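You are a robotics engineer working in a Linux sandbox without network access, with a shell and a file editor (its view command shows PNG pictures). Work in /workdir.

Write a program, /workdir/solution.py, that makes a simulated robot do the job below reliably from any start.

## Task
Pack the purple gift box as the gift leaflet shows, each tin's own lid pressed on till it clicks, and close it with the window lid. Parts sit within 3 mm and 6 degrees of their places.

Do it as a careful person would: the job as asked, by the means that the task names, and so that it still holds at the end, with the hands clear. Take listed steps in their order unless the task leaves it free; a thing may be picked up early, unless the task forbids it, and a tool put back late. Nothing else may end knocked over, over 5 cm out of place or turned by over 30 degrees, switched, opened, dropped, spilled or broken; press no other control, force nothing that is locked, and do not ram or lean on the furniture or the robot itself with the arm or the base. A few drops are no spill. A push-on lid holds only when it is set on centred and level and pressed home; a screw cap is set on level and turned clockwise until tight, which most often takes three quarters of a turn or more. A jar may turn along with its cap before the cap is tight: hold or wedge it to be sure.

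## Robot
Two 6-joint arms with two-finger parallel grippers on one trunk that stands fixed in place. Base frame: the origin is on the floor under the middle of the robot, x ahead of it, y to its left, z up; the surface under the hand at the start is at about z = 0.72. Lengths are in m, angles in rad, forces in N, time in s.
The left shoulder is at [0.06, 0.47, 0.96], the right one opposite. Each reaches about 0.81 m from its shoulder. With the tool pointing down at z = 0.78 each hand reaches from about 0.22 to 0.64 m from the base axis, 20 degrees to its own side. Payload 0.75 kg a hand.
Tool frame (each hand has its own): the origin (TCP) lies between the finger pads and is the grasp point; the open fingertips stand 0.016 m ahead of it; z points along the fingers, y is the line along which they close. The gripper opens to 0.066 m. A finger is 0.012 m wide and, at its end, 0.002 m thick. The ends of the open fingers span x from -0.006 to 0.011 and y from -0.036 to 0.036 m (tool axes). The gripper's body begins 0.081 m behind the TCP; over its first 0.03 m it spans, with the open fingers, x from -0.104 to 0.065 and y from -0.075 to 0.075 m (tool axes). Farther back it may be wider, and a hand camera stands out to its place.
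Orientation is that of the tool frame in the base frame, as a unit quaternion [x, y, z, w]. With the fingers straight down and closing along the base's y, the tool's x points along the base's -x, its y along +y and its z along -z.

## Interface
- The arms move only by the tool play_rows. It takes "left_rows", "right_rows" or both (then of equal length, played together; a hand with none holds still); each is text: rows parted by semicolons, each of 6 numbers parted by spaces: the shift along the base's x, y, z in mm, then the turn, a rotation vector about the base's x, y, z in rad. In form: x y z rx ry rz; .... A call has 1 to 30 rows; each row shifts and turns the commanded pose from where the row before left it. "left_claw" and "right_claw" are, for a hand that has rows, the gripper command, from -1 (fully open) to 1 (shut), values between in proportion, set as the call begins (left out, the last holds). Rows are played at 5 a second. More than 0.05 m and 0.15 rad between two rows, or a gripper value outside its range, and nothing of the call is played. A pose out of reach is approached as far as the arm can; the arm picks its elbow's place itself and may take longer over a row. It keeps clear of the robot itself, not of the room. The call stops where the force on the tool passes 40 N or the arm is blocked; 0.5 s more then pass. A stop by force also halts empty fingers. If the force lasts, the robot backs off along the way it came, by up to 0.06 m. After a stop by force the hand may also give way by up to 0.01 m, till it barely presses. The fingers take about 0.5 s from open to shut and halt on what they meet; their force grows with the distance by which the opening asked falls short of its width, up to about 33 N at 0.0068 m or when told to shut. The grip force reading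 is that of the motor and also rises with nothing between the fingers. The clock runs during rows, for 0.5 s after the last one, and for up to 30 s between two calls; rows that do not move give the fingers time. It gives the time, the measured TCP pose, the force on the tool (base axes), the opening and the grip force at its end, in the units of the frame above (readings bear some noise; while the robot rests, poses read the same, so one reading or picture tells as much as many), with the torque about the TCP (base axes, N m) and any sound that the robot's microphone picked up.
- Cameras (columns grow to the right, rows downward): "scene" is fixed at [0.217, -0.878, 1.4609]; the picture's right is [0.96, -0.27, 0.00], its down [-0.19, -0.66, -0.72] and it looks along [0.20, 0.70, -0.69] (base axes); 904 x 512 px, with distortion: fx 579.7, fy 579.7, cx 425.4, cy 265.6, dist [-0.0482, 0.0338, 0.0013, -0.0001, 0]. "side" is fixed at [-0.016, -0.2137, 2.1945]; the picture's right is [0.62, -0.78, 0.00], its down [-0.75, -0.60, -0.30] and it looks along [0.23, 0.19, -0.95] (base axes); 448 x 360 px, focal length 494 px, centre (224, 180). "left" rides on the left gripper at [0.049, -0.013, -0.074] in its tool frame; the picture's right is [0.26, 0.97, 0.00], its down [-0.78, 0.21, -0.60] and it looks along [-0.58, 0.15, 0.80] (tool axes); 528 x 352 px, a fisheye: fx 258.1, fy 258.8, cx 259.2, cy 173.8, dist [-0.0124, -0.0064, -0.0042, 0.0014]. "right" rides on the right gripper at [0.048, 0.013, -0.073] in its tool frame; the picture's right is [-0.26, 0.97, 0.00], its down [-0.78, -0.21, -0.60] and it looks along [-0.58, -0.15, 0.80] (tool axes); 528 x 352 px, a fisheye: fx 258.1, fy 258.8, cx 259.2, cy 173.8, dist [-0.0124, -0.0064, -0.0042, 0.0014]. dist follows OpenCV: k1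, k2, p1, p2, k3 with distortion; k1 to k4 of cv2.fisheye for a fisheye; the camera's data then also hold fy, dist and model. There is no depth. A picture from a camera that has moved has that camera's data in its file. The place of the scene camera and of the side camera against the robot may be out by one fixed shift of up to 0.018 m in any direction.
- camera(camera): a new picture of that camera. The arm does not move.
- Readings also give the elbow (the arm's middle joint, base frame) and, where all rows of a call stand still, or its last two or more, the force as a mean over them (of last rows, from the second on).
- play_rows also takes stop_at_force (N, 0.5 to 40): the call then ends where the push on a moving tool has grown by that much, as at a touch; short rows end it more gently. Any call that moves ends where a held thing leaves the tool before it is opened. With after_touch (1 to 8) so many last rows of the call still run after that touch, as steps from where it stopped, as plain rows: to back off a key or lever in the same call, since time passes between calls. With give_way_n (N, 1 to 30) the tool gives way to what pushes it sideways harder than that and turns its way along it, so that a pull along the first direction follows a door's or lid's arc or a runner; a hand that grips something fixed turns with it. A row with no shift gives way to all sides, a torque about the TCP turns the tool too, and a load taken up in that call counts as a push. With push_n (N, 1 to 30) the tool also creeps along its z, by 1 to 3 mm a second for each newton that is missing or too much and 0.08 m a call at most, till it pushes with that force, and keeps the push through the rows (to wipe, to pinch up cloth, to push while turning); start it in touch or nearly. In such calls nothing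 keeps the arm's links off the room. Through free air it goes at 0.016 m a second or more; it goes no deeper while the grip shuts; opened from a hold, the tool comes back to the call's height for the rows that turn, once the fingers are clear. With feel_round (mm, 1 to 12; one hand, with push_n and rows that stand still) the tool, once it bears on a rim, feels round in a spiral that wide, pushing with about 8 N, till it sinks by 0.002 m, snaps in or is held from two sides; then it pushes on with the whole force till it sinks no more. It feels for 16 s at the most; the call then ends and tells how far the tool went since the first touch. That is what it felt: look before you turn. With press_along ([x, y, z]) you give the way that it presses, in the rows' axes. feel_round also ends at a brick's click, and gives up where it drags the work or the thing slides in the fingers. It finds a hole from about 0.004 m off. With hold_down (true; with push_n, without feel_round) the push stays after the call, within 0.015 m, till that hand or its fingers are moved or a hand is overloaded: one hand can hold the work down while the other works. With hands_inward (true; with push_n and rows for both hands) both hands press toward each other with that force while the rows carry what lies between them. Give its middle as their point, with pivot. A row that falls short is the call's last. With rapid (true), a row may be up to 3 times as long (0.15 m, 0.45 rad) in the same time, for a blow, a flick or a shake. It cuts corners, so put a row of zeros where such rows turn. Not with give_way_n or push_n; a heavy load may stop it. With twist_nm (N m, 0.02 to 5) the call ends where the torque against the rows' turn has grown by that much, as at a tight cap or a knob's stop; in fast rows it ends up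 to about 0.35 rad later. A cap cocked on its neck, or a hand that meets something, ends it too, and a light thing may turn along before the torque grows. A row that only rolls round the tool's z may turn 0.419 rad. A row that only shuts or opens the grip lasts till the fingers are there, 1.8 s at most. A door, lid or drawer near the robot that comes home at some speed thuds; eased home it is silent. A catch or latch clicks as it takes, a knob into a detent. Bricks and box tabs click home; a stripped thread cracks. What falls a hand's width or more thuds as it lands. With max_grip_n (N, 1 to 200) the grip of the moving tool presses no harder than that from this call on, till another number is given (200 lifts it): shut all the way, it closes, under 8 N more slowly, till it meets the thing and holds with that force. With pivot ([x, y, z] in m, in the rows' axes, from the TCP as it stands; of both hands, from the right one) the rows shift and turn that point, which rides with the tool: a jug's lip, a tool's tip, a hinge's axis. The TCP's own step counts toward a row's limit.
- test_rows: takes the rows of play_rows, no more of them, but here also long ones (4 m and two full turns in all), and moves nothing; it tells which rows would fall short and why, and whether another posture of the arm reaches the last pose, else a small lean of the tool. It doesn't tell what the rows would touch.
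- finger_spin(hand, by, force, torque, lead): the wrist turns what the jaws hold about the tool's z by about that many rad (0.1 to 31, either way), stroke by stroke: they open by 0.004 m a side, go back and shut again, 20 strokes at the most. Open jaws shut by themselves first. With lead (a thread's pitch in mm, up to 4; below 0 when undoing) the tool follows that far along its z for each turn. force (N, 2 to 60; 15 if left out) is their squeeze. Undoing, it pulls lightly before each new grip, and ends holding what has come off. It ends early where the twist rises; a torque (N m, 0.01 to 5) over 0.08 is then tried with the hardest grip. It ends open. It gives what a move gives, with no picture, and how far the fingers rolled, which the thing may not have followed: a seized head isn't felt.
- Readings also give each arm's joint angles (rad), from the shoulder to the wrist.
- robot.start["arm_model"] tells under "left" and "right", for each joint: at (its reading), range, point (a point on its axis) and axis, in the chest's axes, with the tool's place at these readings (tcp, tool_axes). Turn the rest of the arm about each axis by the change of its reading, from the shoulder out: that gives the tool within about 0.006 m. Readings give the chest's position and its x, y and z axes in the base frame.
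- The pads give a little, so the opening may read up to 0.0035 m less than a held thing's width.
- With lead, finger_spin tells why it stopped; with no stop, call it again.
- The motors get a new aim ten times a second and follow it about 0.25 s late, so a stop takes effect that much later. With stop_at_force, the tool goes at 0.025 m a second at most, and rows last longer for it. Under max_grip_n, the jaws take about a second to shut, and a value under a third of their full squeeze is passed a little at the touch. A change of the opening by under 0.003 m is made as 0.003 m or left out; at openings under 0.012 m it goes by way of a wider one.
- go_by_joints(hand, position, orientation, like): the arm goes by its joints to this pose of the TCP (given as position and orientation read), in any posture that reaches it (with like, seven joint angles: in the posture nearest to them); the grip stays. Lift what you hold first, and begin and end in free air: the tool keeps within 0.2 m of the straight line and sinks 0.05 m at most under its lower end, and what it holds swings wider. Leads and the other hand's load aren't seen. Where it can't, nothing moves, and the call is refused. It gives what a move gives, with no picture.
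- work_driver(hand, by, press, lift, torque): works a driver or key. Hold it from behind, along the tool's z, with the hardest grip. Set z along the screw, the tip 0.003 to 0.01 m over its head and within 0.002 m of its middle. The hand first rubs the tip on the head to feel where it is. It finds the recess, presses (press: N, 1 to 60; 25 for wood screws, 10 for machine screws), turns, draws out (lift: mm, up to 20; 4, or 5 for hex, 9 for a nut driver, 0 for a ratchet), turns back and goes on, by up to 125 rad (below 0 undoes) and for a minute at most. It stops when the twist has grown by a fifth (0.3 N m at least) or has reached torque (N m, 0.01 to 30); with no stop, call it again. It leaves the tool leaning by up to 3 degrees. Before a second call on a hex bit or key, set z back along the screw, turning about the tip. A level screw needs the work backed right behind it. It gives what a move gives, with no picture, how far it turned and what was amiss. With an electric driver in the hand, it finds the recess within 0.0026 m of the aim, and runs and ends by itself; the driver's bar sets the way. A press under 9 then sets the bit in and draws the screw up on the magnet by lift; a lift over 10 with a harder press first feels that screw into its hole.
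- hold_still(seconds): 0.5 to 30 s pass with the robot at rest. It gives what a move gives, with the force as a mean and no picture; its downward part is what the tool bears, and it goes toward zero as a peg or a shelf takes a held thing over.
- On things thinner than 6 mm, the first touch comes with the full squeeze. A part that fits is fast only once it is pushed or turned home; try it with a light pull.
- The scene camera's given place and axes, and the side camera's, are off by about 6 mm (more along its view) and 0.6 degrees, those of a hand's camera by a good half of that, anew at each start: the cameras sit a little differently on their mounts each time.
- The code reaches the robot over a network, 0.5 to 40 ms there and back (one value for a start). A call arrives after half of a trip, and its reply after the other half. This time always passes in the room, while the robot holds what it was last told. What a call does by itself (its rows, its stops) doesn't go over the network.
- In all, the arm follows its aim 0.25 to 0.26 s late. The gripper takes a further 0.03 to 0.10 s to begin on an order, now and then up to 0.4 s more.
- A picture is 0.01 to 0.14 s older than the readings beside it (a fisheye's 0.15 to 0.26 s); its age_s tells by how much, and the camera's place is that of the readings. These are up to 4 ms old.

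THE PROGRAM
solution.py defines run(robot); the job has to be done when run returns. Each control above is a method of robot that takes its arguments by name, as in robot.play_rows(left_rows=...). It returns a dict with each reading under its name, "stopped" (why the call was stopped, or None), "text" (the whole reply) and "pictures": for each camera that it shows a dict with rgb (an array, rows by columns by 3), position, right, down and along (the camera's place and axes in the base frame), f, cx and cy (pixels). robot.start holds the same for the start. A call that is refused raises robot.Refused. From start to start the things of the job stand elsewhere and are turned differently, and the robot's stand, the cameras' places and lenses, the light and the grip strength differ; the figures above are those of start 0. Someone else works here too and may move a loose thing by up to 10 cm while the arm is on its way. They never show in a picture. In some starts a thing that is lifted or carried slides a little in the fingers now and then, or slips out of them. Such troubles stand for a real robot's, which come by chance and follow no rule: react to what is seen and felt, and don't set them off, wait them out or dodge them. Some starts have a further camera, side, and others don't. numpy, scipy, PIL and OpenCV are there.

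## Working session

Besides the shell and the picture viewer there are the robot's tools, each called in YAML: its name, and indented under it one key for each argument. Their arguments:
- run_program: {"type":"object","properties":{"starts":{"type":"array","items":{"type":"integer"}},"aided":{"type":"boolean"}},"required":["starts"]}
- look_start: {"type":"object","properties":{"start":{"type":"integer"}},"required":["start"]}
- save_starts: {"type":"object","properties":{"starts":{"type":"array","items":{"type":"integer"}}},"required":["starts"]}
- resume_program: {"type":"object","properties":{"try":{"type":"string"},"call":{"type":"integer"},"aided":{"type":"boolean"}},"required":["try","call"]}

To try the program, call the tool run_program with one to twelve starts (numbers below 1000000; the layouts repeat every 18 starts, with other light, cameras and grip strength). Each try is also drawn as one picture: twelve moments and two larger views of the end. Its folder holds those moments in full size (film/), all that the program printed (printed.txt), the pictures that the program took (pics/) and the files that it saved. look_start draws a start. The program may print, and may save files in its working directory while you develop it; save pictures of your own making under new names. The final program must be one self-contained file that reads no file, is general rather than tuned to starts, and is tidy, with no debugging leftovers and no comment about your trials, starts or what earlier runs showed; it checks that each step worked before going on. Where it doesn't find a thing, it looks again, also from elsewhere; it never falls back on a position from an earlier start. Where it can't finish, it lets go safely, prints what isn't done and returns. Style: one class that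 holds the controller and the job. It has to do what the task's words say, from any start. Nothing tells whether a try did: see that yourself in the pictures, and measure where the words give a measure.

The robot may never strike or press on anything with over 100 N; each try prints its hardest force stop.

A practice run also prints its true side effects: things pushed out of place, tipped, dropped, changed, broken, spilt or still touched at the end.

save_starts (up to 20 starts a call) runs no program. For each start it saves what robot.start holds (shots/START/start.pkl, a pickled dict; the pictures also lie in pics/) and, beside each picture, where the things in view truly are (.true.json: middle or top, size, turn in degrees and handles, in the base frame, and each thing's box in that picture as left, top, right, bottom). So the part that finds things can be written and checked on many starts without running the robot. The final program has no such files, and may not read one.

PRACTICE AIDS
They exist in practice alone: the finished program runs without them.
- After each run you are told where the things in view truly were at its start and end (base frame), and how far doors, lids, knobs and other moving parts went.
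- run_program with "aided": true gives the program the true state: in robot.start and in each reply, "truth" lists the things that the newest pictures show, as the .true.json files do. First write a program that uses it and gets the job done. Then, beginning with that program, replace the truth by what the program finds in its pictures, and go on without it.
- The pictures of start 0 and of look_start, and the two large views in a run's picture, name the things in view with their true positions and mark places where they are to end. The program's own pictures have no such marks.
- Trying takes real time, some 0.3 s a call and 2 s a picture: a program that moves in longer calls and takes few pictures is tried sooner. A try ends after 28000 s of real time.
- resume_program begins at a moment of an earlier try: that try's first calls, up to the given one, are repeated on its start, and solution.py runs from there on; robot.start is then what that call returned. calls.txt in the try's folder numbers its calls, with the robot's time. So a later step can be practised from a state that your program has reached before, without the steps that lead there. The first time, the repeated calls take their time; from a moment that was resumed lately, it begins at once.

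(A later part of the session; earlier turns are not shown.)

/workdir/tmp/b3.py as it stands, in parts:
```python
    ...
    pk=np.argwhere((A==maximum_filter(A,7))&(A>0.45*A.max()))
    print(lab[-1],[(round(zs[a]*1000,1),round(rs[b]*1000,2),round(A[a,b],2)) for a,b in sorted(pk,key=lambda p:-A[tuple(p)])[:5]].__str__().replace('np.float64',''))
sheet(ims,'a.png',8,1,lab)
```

run_program:
  starts: [116,117,118,119,120,121,123,124,125]
  aided: true

```text
start 116: the program ran to its end; ended at 1498 s after 902 calls; force stops 0; side effects: none; picture: runs/024_start116/film.png
truly, at the start (base frame, m): purple gift box middle [0.462, 0.01, 0.73], turned 168.0 degrees; gold gift candle middle [0.401, -0.339, 0.745], turned -113.0 degrees; black gift candle middle [0.36, -0.435, 0.739], turned 4.0 degrees; silver gift candle middle [0.58, -0.345, 0.745], turned -90.0 degrees; red tea light cup middle [0.322, 0.402, 0.734], turned 0.0 degrees; tea light refill middle [0.391, 0.402, 0.74], turned 0.0 degrees; red tea light cup middle [0.282, 0.337, 0.732], turned -176.0 degrees; tea light refill middle [0.391, 0.331, 0.74], turned 0.0 degrees; red tea light cup middle [0.322, 0.26, 0.734], turned 0.0 degrees; tea light refill middle [0.382, 0.269, 0.74], turned -174.0 degrees; red tea light cup middle [0.322, 0.189, 0.734], turned 0.0 degrees; tea light refill middle [0.391, 0.189, 0.74], turned 0.0 degrees; pink wax melt middle [0.461, -0.17, 0.735], turned 111.0 degrees; green wax melt middle [0.402, -0.175, 0.735], turned 0.0 degrees; orange wax melt middle [0.634, -0.211, 0.733], turned -43.0 degrees; blue match tube middle [0.328, -0.283, 0.747], turned 107.0 degrees
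truly, at the end (base frame, m): purple gift box middle [0.341, -0.005, 0.73], turned -174.0 degrees; gold gift candle middle [0.415, -0.041, 0.744], turned -101.0 degrees; black gift candle middle [0.345, -0.049, 0.744], turned 25.0 degrees; silver gift candle middle [0.271, -0.069, 0.757], turned -12.0 degrees; red tea light cup middle [0.264, -0.002, 0.733], turned -8.0 degrees; tea light refill middle [0.264, -0.002, 0.742], turned 7.0 degrees; red tea light cup middle [0.315, 0.005, 0.733], turned 89.0 degrees; tea light refill middle [0.315, 0.005, 0.742], turned -14.0 degrees; red tea light cup middle [0.365, 0.01, 0.733], turned -11.0 degrees; tea light refill middle [0.365, 0.01, 0.742], turned 166.0 degrees; red tea light cup middle [0.416, 0.016, 0.733], turned -61.0 degrees; tea light refill middle [0.416, 0.016, 0.742], turned -4.0 degrees; pink wax melt middle [0.411, 0.059, 0.734], turned 105.0 degrees; green wax melt middle [0.36, 0.054, 0.734], turned 24.0 degrees; orange wax melt middle [0.31, 0.048, 0.734], turned -12.0 degrees; blue match tube middle [0.259, 0.042, 0.746], turned 104.0 degrees
Mishap: the pink melt can't be brought to its place in this grasp
Mishap: dropped
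Mishap: dropped
Mishap: dropped
Mishap: dropped
Mishap: dropped
Mishap: dropped
Mishap: the silver tin isn't where it was
Mishap: the silver tin isn't where it was
Mishap: the silver tin isn't where it was
Mishap: the silver tin doesn't sit in its place
Mishap: the silver tin isn't where it was
Mishap: the silver tin is not to be seen

start 117: the program ran to its end; ended at 1310 s after 889 calls; force stops 0; side effects: none; picture: runs/024_start117/film.png
truly, at the start (base frame, m): purple gift box middle [0.414, -0.091, 0.73], turned -6.0 degrees; gold gift candle middle [0.445, -0.498, 0.744], turned 111.0 degrees; black gift candle middle [0.359, -0.448, 0.745], turned -105.0 degrees; silver gift candle middle [0.58, -0.445, 0.745], turned -90.0 degrees; red tea light cup middle [0.294, 0.29, 0.734], turned -159.0 degrees; tea light refill middle [0.391, 0.302, 0.74], turned 0.0 degrees; red tea light cup middle [0.322, 0.231, 0.734], turned 0.0 degrees; tea light refill middle [0.391, 0.231, 0.74], turned 0.0 degrees; red tea light cup middle [0.315, 0.153, 0.734], turned -51.0 degrees; tea light refill middle [0.391, 0.16, 0.74], turned 0.0 degrees; red tea light cup middle [0.322, 0.089, 0.734], turned 0.0 degrees; tea light refill middle [0.435, 0.065, 0.74], turned -83.0 degrees; pink wax melt middle [0.451, -0.28, 0.735], turned -94.0 degrees; green wax melt middle [0.402, -0.275, 0.735], turned 0.0 degrees; orange wax melt middle [0.701, -0.401, 0.73], turned -6.0 degrees; blue match tube middle [0.352, -0.268, 0.747], turned -173.0 degrees
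truly, at the end (base frame, m): purple gift box middle [0.358, -0.039, 0.73], turned -4.0 degrees; gold gift candle middle [0.39, -0.091, 0.764], turned 177.0 degrees; black gift candle middle [0.359, -0.448, 0.745], turned -105.0 degrees; silver gift candle middle [0.58, -0.445, 0.745], turned -90.0 degrees; red tea light cup middle [0.434, -0.056, 0.733], turned -37.0 degrees; tea light refill middle [0.434, -0.057, 0.742], turned -93.0 degrees; red tea light cup middle [0.383, -0.053, 0.733], turned 62.0 degrees; tea light refill middle [0.383, -0.052, 0.742], turned -66.0 degrees; red tea light cup middle [0.332, -0.05, 0.733], turned -63.0 degrees; tea light refill middle [0.333, -0.051, 0.742], turned -18.0 degrees; red tea light cup middle [0.281, -0.046, 0.733], turned 41.0 degrees; tea light refill middle [0.281, -0.045, 0.742], turned -45.0 degrees; pink wax melt middle [0.277, -0.09, 0.734], turned -31.0 degrees; green wax melt middle [0.328, -0.094, 0.734], turned 23.0 degrees; orange wax melt middle [0.38, -0.096, 0.734], turned 60.0 degrees; blue match tube middle [0.431, -0.101, 0.746], turned -125.0 degrees
Mishap: dropped
Mishap: dropped
Mishap: the gold tin is not to be seen
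Mishap: the gold tin is not to be seen
Mishap: the gold tin is not to be seen
Mishap: the gold tin is not to be seen
Mishap: the gold tin is not to be seen
Mishap: the gold tin is not to be seen
Mishap: the gold tin is not to be seen

start 118: the simulator could not run this start; take another

start 119: the program ran to its end; ended at 1407 s after 914 calls; force stops 0; side effects: none; picture: runs/024_start119/film.png
truly, at the start (base frame, m): purple gift box middle [0.554, -0.098, 0.73], turned -86.0 degrees; gold gift candle middle [0.523, -0.538, 0.739], turned 69.0 degrees; black gift candle middle [0.506, -0.445, 0.745], turned -90.0 degrees; silver gift candle middle [0.679, -0.477, 0.745], turned -174.0 degrees; red tea light cup middle [0.418, 0.321, 0.734], turned 0.0 degrees; tea light refill middle [0.482, 0.333, 0.74], turned -137.0 degrees; red tea light cup middle [0.418, 0.25, 0.734], turned 0.0 degrees; tea light refill middle [0.514, 0.24, 0.74], turned -21.0 degrees; red tea light cup middle [0.384, 0.168, 0.732], turned 148.0 degrees; tea light refill middle [0.487, 0.179, 0.74], turned 0.0 degrees; red tea light cup middle [0.389, 0.05, 0.728], turned 96.0 degrees; tea light refill middle [0.49, 0.085, 0.74], turned -52.0 degrees; pink wax melt middle [0.58, -0.268, 0.735], turned -7.0 degrees; green wax melt middle [0.527, -0.281, 0.735], turned 154.0 degrees; orange wax melt middle [0.694, -0.192, 0.73], turned -126.0 degrees; blue match tube middle [0.44, -0.424, 0.747], turned 97.0 degrees
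truly, at the end (base frame, m): purple gift box middle [0.434, -0.098, 0.73], turned -85.0 degrees; gold gift candle middle [0.478, -0.026, 0.753], turned 61.0 degrees; black gift candle middle [0.506, -0.445, 0.745], turned -90.0 degrees; silver gift candle middle [0.679, -0.477, 0.745], turned -175.0 degrees; red tea light cup middle [0.429, -0.175, 0.733], turned -38.0 degrees; tea light refill middle [0.429, -0.176, 0.742], turned -176.0 degrees; red tea light cup middle [0.424, -0.124, 0.733], turned -29.0 degrees; tea light refill middle [0.425, -0.124, 0.742], turned -54.0 degrees; red tea light cup middle [0.42, -0.074, 0.733], turned 11.0 degrees; tea light refill middle [0.42, -0.074, 0.742], turned 13.0 degrees; red tea light cup middle [0.416, -0.023, 0.733], turned 94.0 degrees; tea light refill middle [0.417, -0.023, 0.742], turned -62.0 degrees; pink wax melt middle [0.372, -0.026, 0.734], turned 14.0 degrees; green wax melt middle [0.377, -0.077, 0.734], turned 173.0 degrees; orange wax melt middle [0.38, -0.128, 0.734], turned 3.0 degrees; blue match tube middle [0.385, -0.178, 0.746], turned 109.0 degrees
Mishap: dropped
Mishap: dropped
Mishap: dropped
Mishap: the fingers missed the gold tin
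Mishap: the gold tin is not to be seen
Mishap: the gold tin is not to be seen
Mishap: the gold tin is not to be seen
Mishap: the gold tin is not to be seen
Mishap: the gold tin is not to be seen

start 120: the simulator could not run this start; take another

start 121: the program ran to its end; ended at 1644 s after 1091 calls; force stops 0; side effects: none; picture: runs/024_start121/film.png
truly, at the start (base frame, m): purple gift box middle [0.461, 0.012, 0.73], turned 30.0 degrees; gold gift candle middle [0.443, -0.345, 0.745], turned -90.0 degrees; black gift candle middle [0.383, -0.434, 0.739], turned -75.0 degrees; silver gift candle middle [0.554, -0.341, 0.745], turned -164.0 degrees; red tea light cup middle [0.27, 0.433, 0.734], turned -79.0 degrees; tea light refill middle [0.341, 0.402, 0.74], turned 0.0 degrees; red tea light cup middle [0.272, 0.331, 0.734], turned 0.0 degrees; tea light refill middle [0.341, 0.331, 0.74], turned 0.0 degrees; red tea light cup middle [0.272, 0.26, 0.734], turned 0.0 degrees; tea light refill middle [0.341, 0.26, 0.74], turned 0.0 degrees; red tea light cup middle [0.265, 0.165, 0.734], turned -155.0 degrees; tea light refill middle [0.341, 0.189, 0.74], turned 0.0 degrees; pink wax melt middle [0.441, -0.175, 0.735], turned 0.0 degrees; green wax melt middle [0.37, -0.174, 0.735], turned 150.0 degrees; orange wax melt middle [0.555, -0.165, 0.735], turned 87.0 degrees; blue match tube middle [0.292, -0.4, 0.744], turned 61.0 degrees
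truly, at the end (base frame, m): purple gift box middle [0.344, 0.004, 0.73], turned 35.0 degrees; gold gift candle middle [0.26, -0.006, 0.754], turned -163.0 degrees; black gift candle middle [0.383, -0.434, 0.739], turned -75.0 degrees; silver gift candle middle [0.554, -0.341, 0.745], turned -164.0 degrees; red tea light cup middle [0.413, 0.038, 0.733], turned -35.0 degrees; tea light refill middle [0.414, 0.038, 0.742], turned -2.0 degrees; red tea light cup middle [0.371, 0.009, 0.733], turned -123.0 degrees; tea light refill middle [0.371, 0.009, 0.742], turned -27.0 degrees; red tea light cup middle [0.331, -0.021, 0.733], turned -87.0 degrees; tea light refill middle [0.331, -0.021, 0.742], turned -45.0 degrees; red tea light cup middle [0.287, -0.05, 0.733], turned -157.0 degrees; tea light refill middle [0.287, -0.049, 0.742], turned -48.0 degrees; pink wax melt middle [0.312, -0.086, 0.734], turned 57.0 degrees; green wax melt middle [0.355, -0.057, 0.734], turned -169.0 degrees; orange wax melt middle [0.396, -0.027, 0.734], turned 144.0 degrees; blue match tube middle [0.51, -0.179, 0.741], turned 115.0 degrees
Mishap: dropped
Mishap: the blue tube is not to be seen
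Mishap: the blue tube is not to be seen
Mishap: the blue tube is not to be seen
Mishap: the blue tube is not to be seen
Mishap: the blue tube is not to be seen
Mishap: the blue tube isn't where it was
Mishap: the blue tube is not to be seen
Mishap: dropped
Mishap: dropped
Mishap: the fingers missed the gold tin
Mishap: the gold tin is not to be seen
Mishap: the fingers missed the gold tin
Mishap: the gold tin is not to be seen
Mishap: the fingers missed the gold tin
Mishap: the fingers missed the gold tin

start 123: the simulator could not run this start; take another

start 124: the program ran to its end; ended at 1706 s after 972 calls; force stops 0; side effects: none; picture: runs/024_start124/film.png
truly, at the start (base frame, m): purple gift box middle [0.597, -0.106, 0.73], turned 164.0 degrees; gold gift candle middle [0.572, -0.461, 0.745], turned 172.0 degrees; black gift candle middle [0.488, -0.484, 0.745], turned 98.0 degrees; silver gift candle middle [0.676, -0.459, 0.745], turned -93.0 degrees; red tea light cup middle [0.422, 0.302, 0.734], turned 0.0 degrees; tea light refill middle [0.491, 0.302, 0.74], turned 0.0 degrees; red tea light cup middle [0.39, 0.226, 0.733], turned 68.0 degrees; tea light refill middle [0.491, 0.231, 0.74], turned 0.0 degrees; red tea light cup middle [0.422, 0.16, 0.734], turned 0.0 degrees; tea light refill middle [0.491, 0.16, 0.74], turned 0.0 degrees; red tea light cup middle [0.422, 0.089, 0.734], turned 0.0 degrees; tea light refill middle [0.491, 0.089, 0.74], turned 0.0 degrees; pink wax melt middle [0.568, -0.266, 0.735], turned -13.0 degrees; green wax melt middle [0.508, -0.279, 0.735], turned -3.0 degrees; orange wax melt middle [0.706, -0.274, 0.735], turned -88.0 degrees; blue match tube middle [0.443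, -0.316, 0.747], turned 121.0 degrees
truly, at the end (base frame, m): purple gift box middle [0.503, -0.079, 0.73], turned 146.0 degrees; gold gift candle middle [0.536, -0.155, 0.744], turned 171.0 degrees; black gift candle middle [0.544, -0.264, 0.754], turned -46.0 degrees; silver gift candle middle [0.676, -0.459, 0.745], turned -93.0 degrees; red tea light cup middle [0.447, -0.027, 0.733], turned 18.0 degrees; tea light refill middle [0.446, -0.027, 0.742], turned -5.0 degrees; red tea light cup middle [0.489, -0.055, 0.733], turned 82.0 degrees; tea light refill middle [0.488, -0.055, 0.742], turned -42.0 degrees; red tea light cup middle [0.53, -0.083, 0.733], turned -46.0 degrees; tea light refill middle [0.529, -0.083, 0.742], turned -15.0 degrees; red tea light cup middle [0.573, -0.112, 0.733], turned -36.0 degrees; tea light refill middle [0.573, -0.112, 0.742], turned -46.0 degrees; pink wax melt middle [0.598, -0.076, 0.734], turned 3.0 degrees; green wax melt middle [0.556, -0.047, 0.734], turned 37.0 degrees; orange wax melt middle [0.514, -0.019, 0.734], turned -70.0 degrees; blue match tube middle [0.482, -0.116, 0.74], turned -32.0 degrees
Mishap: the box isn't where it was
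Mishap: dropped
Mishap: the fingers missed the blue tube
Mishap: the fingers missed the blue tube
Mishap: the fingers missed the blue tube
Mishap: the fingers missed the blue tube
Mishap: the fingers missed the blue tube
Mishap: the fingers missed the blue tube
Mishap: the blue tube is not to be seen
Mishap: dropped
Mishap: dropped
Mishap: the black tin isn't where it was
Mishap: the black tin isn't where it was
Mishap: the fingers missed the black tin
Mishap: the fingers missed the black tin
Mishap: the fingers missed the black tin
Mishap: the fingers missed the black tin
Mishap: the black tin isn't where it was

start 125: the program did not end by itself; ended at 743 s after 537 calls; force stops 0; side effects: none; picture: runs/024_start125/film.png
truly, at the start (base frame, m): purple gift box middle [0.449, 0.003, 0.73], turned -87.0 degrees; gold gift candle middle [0.493, -0.345, 0.745], turned -90.0 degrees; black gift candle middle [0.4, -0.367, 0.745], turned -159.0 degrees; silver gift candle middle [0.608, -0.374, 0.745], turned 177.0 degrees; red tea light cup middle [0.299, 0.411, 0.734], turned -152.0 degrees; tea light refill middle [0.384, 0.396, 0.74], turned -1.0 degrees; red tea light cup middle [0.313, 0.326, 0.734], turned -1.0 degrees; tea light refill middle [0.382, 0.325, 0.74], turned -1.0 degrees; red tea light cup middle [0.312, 0.255, 0.734], turned -1.0 degrees; tea light refill middle [0.381, 0.254, 0.74], turned -1.0 degrees; red tea light cup middle [0.291, 0.159, 0.734], turned 82.0 degrees; tea light refill middle [0.457, 0.193, 0.74], turned 53.0 degrees; pink wax melt middle [0.464, -0.167, 0.735], turned -113.0 degrees; green wax melt middle [0.402, -0.175, 0.735], turned 0.0 degrees; orange wax melt middle [0.614, -0.22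, 0.735], turned 174.0 degrees; blue match tube middle [0.328, -0.345, 0.747], turned -90.0 degrees
truly, at the end (base frame, m): purple gift box middle [0.331, 0.008, 0.73], turned -87.0 degrees; gold gift candle middle [0.493, -0.345, 0.745], turned -90.0 degrees; black gift candle middle [0.4, -0.367, 0.745], turned -159.0 degrees; silver gift candle middle [0.608, -0.374, 0.745], turned 177.0 degrees; red tea light cup middle [0.324, -0.069, 0.733], turned -112.0 degrees; tea light refill middle [0.324, -0.069, 0.742], turned -7.0 degrees; red tea light cup middle [0.321, -0.019, 0.733], turned -32.0 degrees; tea light refill middle [0.322, -0.018, 0.742], turned -34.0 degrees; red tea light cup middle [0.318, 0.032, 0.733], turned -21.0 degrees; tea light refill middle [0.319, 0.032, 0.742], turned -27.0 degrees; red tea light cup middle [0.316, 0.083, 0.733], turned 75.0 degrees; tea light refill middle [0.316, 0.083, 0.742], turned 42.0 degrees; pink wax melt middle [0.272, 0.082, 0.734], turned -143.0 degrees; green wax melt middle [0.274, 0.031, 0.734], turned -23.0 degrees; orange wax melt middle [0.276, -0.021, 0.734], turned 158.0 degrees; blue match tube middle [0.32, -0.269, 0.741], turned -74.0 degrees
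Mishap: the blue tube isn't where it was
Mishap: dropped
Mishap: the blue tube is not to be seen
Mishap: the blue tube is not to be seen
```

```bash
cd /workdir && grep -h "DROP" runs/024*/log.txt | sed 's/np.float64//g' | cut -c1-140; ls runs/024_start125; tail -n 3 runs/024_start125/printed.txt; tail -n 3 runs/024_start125/calls.txt; tail -qn1 runs/024*/log.txt; grep -h -B3 "MISHAP the pink melt can't\|MISHAP the box isn" runs/024*/log.txt | cut -c1-150
```

```text
[667] MISHAP DROP blue tube [ 340.1 -252.    72.7] [([0.336, -0.253, 0.747], 0)]
[738] MISHAP DROP gold tin [ 447.9 -125.3   59.9] [([0.444, -0.113, 0.74], 0)]
[824] MISHAP DROP black tin [ 414.3 -190.4   75.7] [([0.412, -0.193, 0.745], 0)]
[869] MISHAP DROP black tin [ 390.2 -113.5   71.2] [([0.39, -0.116, 0.74], 0)]
[992] MISHAP DROP silver tin [ 490.9 -189.8   68.6] [([0.487, -0.192, 0.745], 0)]
[1125] MISHAP DROP silver tin [358.5 -83.2  72.4] [([0.264, -0.057, 0.753], 157)]
[567] MISHAP DROP blue tube [ 382.7 -220.2   52.5] [([0.386, -0.219, 0.741], 0)]
[642] MISHAP DROP gold tin [387.9 -86.5  72.2] [([0.39, -0.091, 0.764], 3)]
[728] MISHAP DROP blue tube [ 446.2 -363.5   72.1] [([0.44, -0.366, 0.747], 0)]
[804] MISHAP DROP gold tin [ 572.3 -421.3   75.9] [([0.567, -0.425, 0.745], 0)]
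[851] MISHAP DROP gold tin [493.8 -44.1  74.1] [([0.478, -0.036, 0.754], 26)]
[552] MISHAP DROP blue tube [ 436.  -256.9   80.5] [([0.52, -0.197, 0.741], 90)]
[1167] MISHAP DROP gold tin [ 406.1 -156.3   50. ] [([0.402, -0.155, 0.745], 0)]
[1212] MISHAP DROP gold tin [312.5 -27.9  50.8] [([0.308, -0.006, 0.762], 31)]
[735] MISHAP DROP blue tube [ 493.8 -110.2   50.8] [([0.451, -0.117, 0.74], 90)]
[1221] MISHAP DROP gold tin [ 546.5 -182.    72.4] [([0.544, -0.162, 0.752], 20)]
[1319] MISHAP DROP black tin [ 524.1 -353.6   72.1] [([0.53, -0.264, 0.754], 90)]
calls.txt
film
film.png
pics
printed.txt
solution.py
Mishap: dropped
Mishap: the blue tube is not to be seen
Mishap: the blue tube is not to be seen
535 738.8 s play_rows
536 739.5 s play_rows
537 742.9 s play_rows
[1498] real 2016
[1310] real 1829
[1407] real 1891
[1644] real 2145
[1706] real 2113
[500]   held [  -2.5   -0.3    0.7   -3.2 -167.     0.7] 0.74
[500]   depth 2.4 [2.2 3.8 1.6] 0.16
[502] release 9.04
[502] MISHAP the pink melt can't be brought to its place in this grasp
--
[108] pinch 0.23 right [105.3  21.8  19. ] [-140.   70.    0.    0.    0.  250.]
[128] pic 44 right station_box<review_station
[128]   box 0 129 [0. 0. 0. 0. 0. 0.]
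[128] MISHAP the box isn't where it was
```

```bash
cd /workdir && ls && wc -l src/*.py && cat build.sh && cat src/a_head.py
```

```text
__pycache__
bak
build.sh
pics
runs
shots
solution.py
src
start0
tmp
   254 src/a_head.py
   273 src/b_arm.py
   313 src/c_box.py
   154 src/d_survey.py
   156 src/e_parts.py
   222 src/f_plan.py
   242 src/g_handle.py
   173 src/h_cover.py
   152 src/i_job.py
    29 src/x1.py
    36 src/x2.py
    37 src/x3.py
    32 src/x4.py
    65 src/x5.py
   117 src/x6.py
    19 src/x7.py
    18 src/x8.py
    13 src/x9.py
    24 src/xd.py
     1 src/xx.py
    46 src/z_dev.py
  2376 total
#!/bin/bash
cd /workdir; cat src/[a-m]_*.py src/z_dev.py src/$1.py > solution.py; python3 -m py_compile solution.py
"""Packs the candle gift box as its leaflet shows and closes it with the window lid."""
from collections import namedtuple
from itertools import product

import cv2
import numpy as np
from scipy.spatial.transform import Rotation

HANDS = ("left", "right")
UP = np.array([0.0, 0.0, 1.0])
TABLE = 0.72
MAT = 0.006
TIP = 0.016
OPEN = 0.066
CRUISE = TABLE + 0.12
STAND = 0.19
ATTEMPTS = 8
LEANS, FAR_LEANS = (0.0, 0.15, -0.15, 0.3, -0.3, 0.42), (0.52, 0.6, 0.68, 0.75, 0.82, 0.88)
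KNOT_LEANS = (0.0, 0.15, 0.3, 0.42, 0.52, 0.62, 0.7)
TABLE_COLOUR = np.array([0.89, 1.0, 0.86])

# The box, in its own frame: x along the rows, y toward the tins, z = 0 on top of the insert.
INSERT = TABLE + 0.011
FLOOR = -0.006
POCKETS = np.array([[x, 0.0442, 0.0287] for x in (-0.069, 0.0, 0.069)]
                   + [[x, -0.0118, 0.0212] for x in (-0.0765, -0.0255, 0.0255, 0.0765)]
                   + [[x, -0.0557, 0.0156] for x in (-0.0765, -0.0255, 0.0255, 0.0765)])
CARD, WALL, FLANGE = (0.1039, 0.0789, 0.002), (0.1063, 0.0813, 0.0072), (0.1129, 0.0879, -0.0072)

# The window lid, from the middle of its window: half length, half width, depth; half the ribbon's width.
COVER, RIBBON = (0.1107, 0.0858, 0.053), 0.0092

# Round parts: greatest radius, height, how high the fingertips take them, the grip (N), how high they sit in the part
# under them, how much narrower their top shows on the near side, and their edge circles (height, radius, and 1 if
# seen from outside or -1 if from inside).
Shape = namedtuple("Shape", "radius height tips grip rise inset edges")
CUP = Shape(0.0205, 0.017, 0.0095, 16, 0, 0, [(0.017, 0.0205, 0), (0.017, 0.019, 0), (0.0005, 0.0203, 1)])
REFILL = Shape(0.018, 0.0175, 0.01, 14, 0.0015, 0, [(0.0175, 0.0177, 0), (0.0015, 0.0177, 1)])
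MELT = Shape(0.015, 0.019, 0.009, 14, 0, 0, [(0.019, 0.0119, 0), (0.0, 0.0135, 1)])
TUBE = Shape(0.015, 0.042, 0.017, 16, 0, 0, [(0.0415, 0.0149, 0), (0.03, 0.015, 1), (0.001, 0.0149, 1)])
TIN = Shape(0.028, 0.039, 0.019, 25, 0, 0.0005, [(0.039, 0.026, 0), (0.032, 0.0253, -1), (0.028, 0.028, 1)])
LID = Shape(0.0285, 0.012, 0.003, 28, 0.028, 0.0006, [(0.012, 0.0273, 0), (0.001, 0.0283, 1)])

# How a held part may lie off its last known pose: how far aside, down and up (in steps of 0.7 mm),
# and how much better the picture has to fit for a metre aside and for any swing between the fingers.
Stage = namedtuple("Stage", "aside down up slide_cost swing_cost")
GRIPPED, CARRIED, LOWERED = Stage(8, 2, 2, 6, 0.1), Stage(2, 13, 1, 20, 0.1), Stage(2, 1, 7, 20, 0.035)

# The parts in the leaflet's order: name, shape, pocket, and the ranges of red and of blue over green on its top.
METALS = ("gold", "black", "silver")
LEAFLET = ([("red cup", CUP, pocket, (1.6, 9.0), (0.6, 1.3)) for pocket in (3, 4, 5, 6)]
           + [("refill", REFILL, pocket, (0.9, 1.15), (0.78, 1.05)) for pocket in (3, 4, 5, 6)]
           + [("pink melt", MELT, 7, (0.95, 1.5), (0.97, 1.16)), ("green melt", MELT, 8, (0.3, 0.85), (0.2, 0.76)),
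              ("orange melt", MELT, 9, (0.95, 2.2), (0.0, 0.74)), ("blue tube", TUBE, 10, (0.2, 0.9), (1.15, 3.0))]
           + [(metal + " tin", TIN, pocket, (0.9, 1.15), (0.76, 1.05)) for pocket, metal in enumerate(METALS)]
           + [(metal + " lid", LID, pocket, (0.9, 1.35), (0.2, 1.08)) for pocket, metal in enumerate(METALS)])

# The map of the table: its middle, half its sides and its step.
MAP = (0.52, 0.0, 0.38, 0.66, 0.002)

# For each joint: half the width of its friction band, and how far it keeps from its ends (rad).
FRICTION = np.array([0.003, 0.019, 0.0065, 0.002, 0.004, 0.004])
JOINT_MARGINS = np.array([0.08, 0.015, 0.08, 0.08, 0.08, 0.08])

# A finger's outline as its camera sees it, from the middle of its pad (tool axes).
FINGER = np.array([[0.0075, -0.0003, 0.0165], [0.0075, 0.0025, 0.0165], [0.015, 0.026, -0.031], [0.03, 0.036, -0.04],
                   [0.035, 0.06, -0.075], [0.0, 0.0, -0.075], [-0.014, -0.0003, -0.045], [-0.006, -0.0003, 0.0165]])


def turn(vector):
    return cv2.Rodrigues(np.asarray(vector, float))[0]


def turn_of(matrix):
    return Rotation.from_matrix(matrix).as_rotvec()


def frame(matrix, origin):
    result = np.eye(4)
    result[:3, :3], result[:3, 3] = matrix, origin
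    return result


def flat(x, y, z, yaw=0.0):
    return frame(turn([0, 0, yaw]), [x, y, z])


def inverse(pose):
    return frame(pose[:3, :3].T, -pose[:3, :3].T @ pose[:3, 3])


def apply(pose, points):
    return np.asarray(points) @ pose[:3, :3].T + pose[:3, 3]


def nudged(pose, step):
    """The pose shifted and turned about its own origin, along the base's axes."""
    return frame(turn(step[3:]) @ pose[:3, :3], pose[:3, 3] + step[:3])


def lifted(pose, height):
    return frame(pose[:3, :3], pose[:3, 3] + height * UP)


def tilt_of(pose):
    return np.arccos(np.clip(pose[2, 2], -1, 1))


def difference(a, b):
    return np.r_[a[:3, 3] - b[:3, 3], turn_of(a[:3, :3] @ b[:3, :3].T)]


def yaw_of(pose):
    return np.arctan2(pose[1, 0], pose[0, 0])


def jaw_yaw(tool):
    return np.arctan2(-tool[0, 1], tool[1, 1])


def wrap(angle, period=2 * np.pi):
    return (angle + period / 2) % period - period / 2


def skew(v):
    return np.array([[0, -v[2], v[1]], [v[2], 0, -v[0]], [-v[1], v[0], 0]])


def attitude(yaw, lean):
    """Tool axes with level jaws, the fingers leaning from straight down toward the given yaw."""
    cy, sy, cl, sl = np.cos(yaw), np.sin(yaw), np.cos(lean), np.sin(lean)
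    return np.array([[-cy * cl, -sy, cy * sl], [-sy * cl, cy, sy * sl], [-sl, 0, -cl]])


def firmness(spread, axes=np.eye(3), lever=np.zeros(3)):
    """Weight of a belief in a pose whose spreads hold along the given axes, at a point off its origin."""
    change = np.block([[axes.T, -axes.T @ skew(lever)], [np.zeros((3, 3)), axes.T]])
    return change.T @ np.diag(np.asarray(spread, float) ** -2) @ change


def ring(count):
    angles = np.arange(count) * 2 * np.pi / count
    return np.c_[np.cos(angles), np.sin(angles), np.zeros(count)]


def polygon(corners, count=6):
    """Points along the sides of a closed figure."""
    return np.concatenate([np.linspace(a, b, count, endpoint=False) for a, b in zip(corners, np.roll(corners, -1, 0))])


def rectangle(half_x, half_y, z=0.0, count=24):
    """Points along a rectangle's sides, short of its corners, and the outward direction at each."""
    outward = np.repeat(ring(4).round(), count, axis=0)
    along = np.cross(UP, outward) * np.tile(np.linspace(-0.95, 0.95, count), 4)[:, None]
    return (outward + along) * [half_x, half_y, 0] + z * UP, outward


def pixels(view, points):
    """Where points of the base frame show in a picture."""
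    p = apply(inverse(view["pose"]), points)
    x, y, z = p[..., 0], p[..., 1], p[..., 2]
    k = view.get("dist", np.zeros(5))
    if view.get("model") == "fisheye":
        r = np.hypot(x, y) + 1e-12
        t = np.arctan2(r, z)
        t2 = np.minimum(t * t, 2.0)
        s = t * (1 + t2 * (k[0] + t2 * (k[1] + t2 * (k[2] + t2 * k[3])))) / r
        a, b = x * s, y * s
    else:
        x, y = x / np.maximum(z, 1e-3), y / np.maximum(z, 1e-3)
        r2 = np.minimum(x * x + y * y, 1.5)
        s = 1 + r2 * (k[0] + r2 * (k[1] + r2 * k[4]))
        a = x * s + 2 * k[2] * x * y + k[3] * (r2 + 2 * x * x)
        b = y * s + k[2] * (r2 + 2 * y * y) + 2 * k[3] * x * y
    return np.stack([view["f"] * a + view["cx"], view.get("fy", view["f"]) * b + view["cy"]], -1)


def sample(image, uv):
    """The image's values at the given places, zero outside it."""
    uv = np.clip(uv, -50, 2000).astype(np.float32)
    grid = uv.reshape(len(uv), -1, 2)
    values = cv2.remap(image, grid[..., 0], grid[..., 1], cv2.INTER_LINEAR)
    return values.reshape(uv.shape[:-1] + image.shape[2:])


def blank(mask, outline, margin=3):
    corners = [np.round(np.clip(outline, -2000, 2000)).astype(np.int32)]
    cv2.fillPoly(mask, corners, 0)
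    cv2.polylines(mask, corners, True, 0, 2 * margin)


def plane(pose, half_x, half_y, step):
    """A grid of points on the xy plane of a frame; rows run along y, columns along x."""
    nx, ny = int(round(half_x / step)), int(round(half_y / step))
    x, y = np.meshgrid(np.arange(-nx, nx + 1) * step, np.arange(-ny, ny + 1) * step)
    return apply(pose, np.stack([x, y, 0 * x], -1))


def disc(radius):
    return cv2.getStructuringElement(cv2.MORPH_ELLIPSE, (2 * int(radius / MAP[4]) + 1,) * 2)


def signed_distance(mask):
    """Distance of each map cell from the mask's border, positive inside."""
    inside, outside = (cv2.distanceTransform(np.uint8(side), cv2.DIST_L2, 5) for side in (mask > 0, mask == 0))
    return np.clip(inside - outside, -500, 500) * MAP[4]


def beyond(pose, halves, points):
    """How far points lie outside a level rectangle."""
    excess = np.abs(apply(inverse(pose), points)[..., :2]) - halves[:2]
    return np.linalg.norm(np.maximum(excess, 0), axis=-1) + np.minimum(excess.max(-1), 0)


def edge_directions(image, softness):
    """For each pixel, how strong its edge is (up to 1) and which way it runs (as a doubled angle)."""
    dx, dy = cv2.Sobel(image, -1, 1, 0) / 4, cv2.Sobel(image, -1, 0, 1) / 4
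    field = np.dstack([(dx * dx - dy * dy).sum(2), (2 * dx * dy).sum(2)])
    size = np.sqrt(np.linalg.norm(field, axis=2, keepdims=True)) + 1e-3
    return field / size / (size + softness)


def materials(image):
    """Masks of the table's green, the mats' cork, the box's purple and the ribbon's yellow."""
    r, g, b = cv2.split(image + 1)
    r, b = r / g, b / g
    green = (r > 0.78) & (r < 0.97) & (b > 0.76) & (b < 0.96) & (g > 25) & (g < 245)
    cork = (r > 1.22) & (r < 1.7) & (b > 0.6) & (b < 0.87) & (g > 18)
    purple = (r > 1.1) & (b > 1.05) & (b > 0.7 * r)
    yellow = (r > 0.95) & (r < 1.35) & (b < 0.7)
    return np.dstack([green, cork, purple, yellow]).astype(np.float32)


class Packer:
    def __init__(self, robot):
        self.robot = robot
        self.reading = robot.start
        self.links, self.command, self.aim, self.bias, self.heading = {}, {}, {}, {}, {}
        self.errors = {hand: np.zeros(12) for hand in HANDS}
        self.sightings = []
        self.places = []
        self.covariance = None
        self.balance = {}
        self.box = self.cover = self.cover_rest = self.ground = self.station = self.working = self.load = None
        self.clicks = self.scans = 0
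        self.mishaps = (RuntimeError, ValueError, cv2.error, robot.Refused)
        self.scenery = np.zeros((0, 4))
        self.parts = [dict(name=name, shape=shape, pocket=pocket, colour=np.array([red, blue]),
                           pose=None, seat=None, astray=False, pressed=False, tried=[])
                      for name, shape, pocket, red, blue in LEAFLET]
        for hand in HANDS:
            self.read_links(hand)
            self.adopt_command(hand)
```

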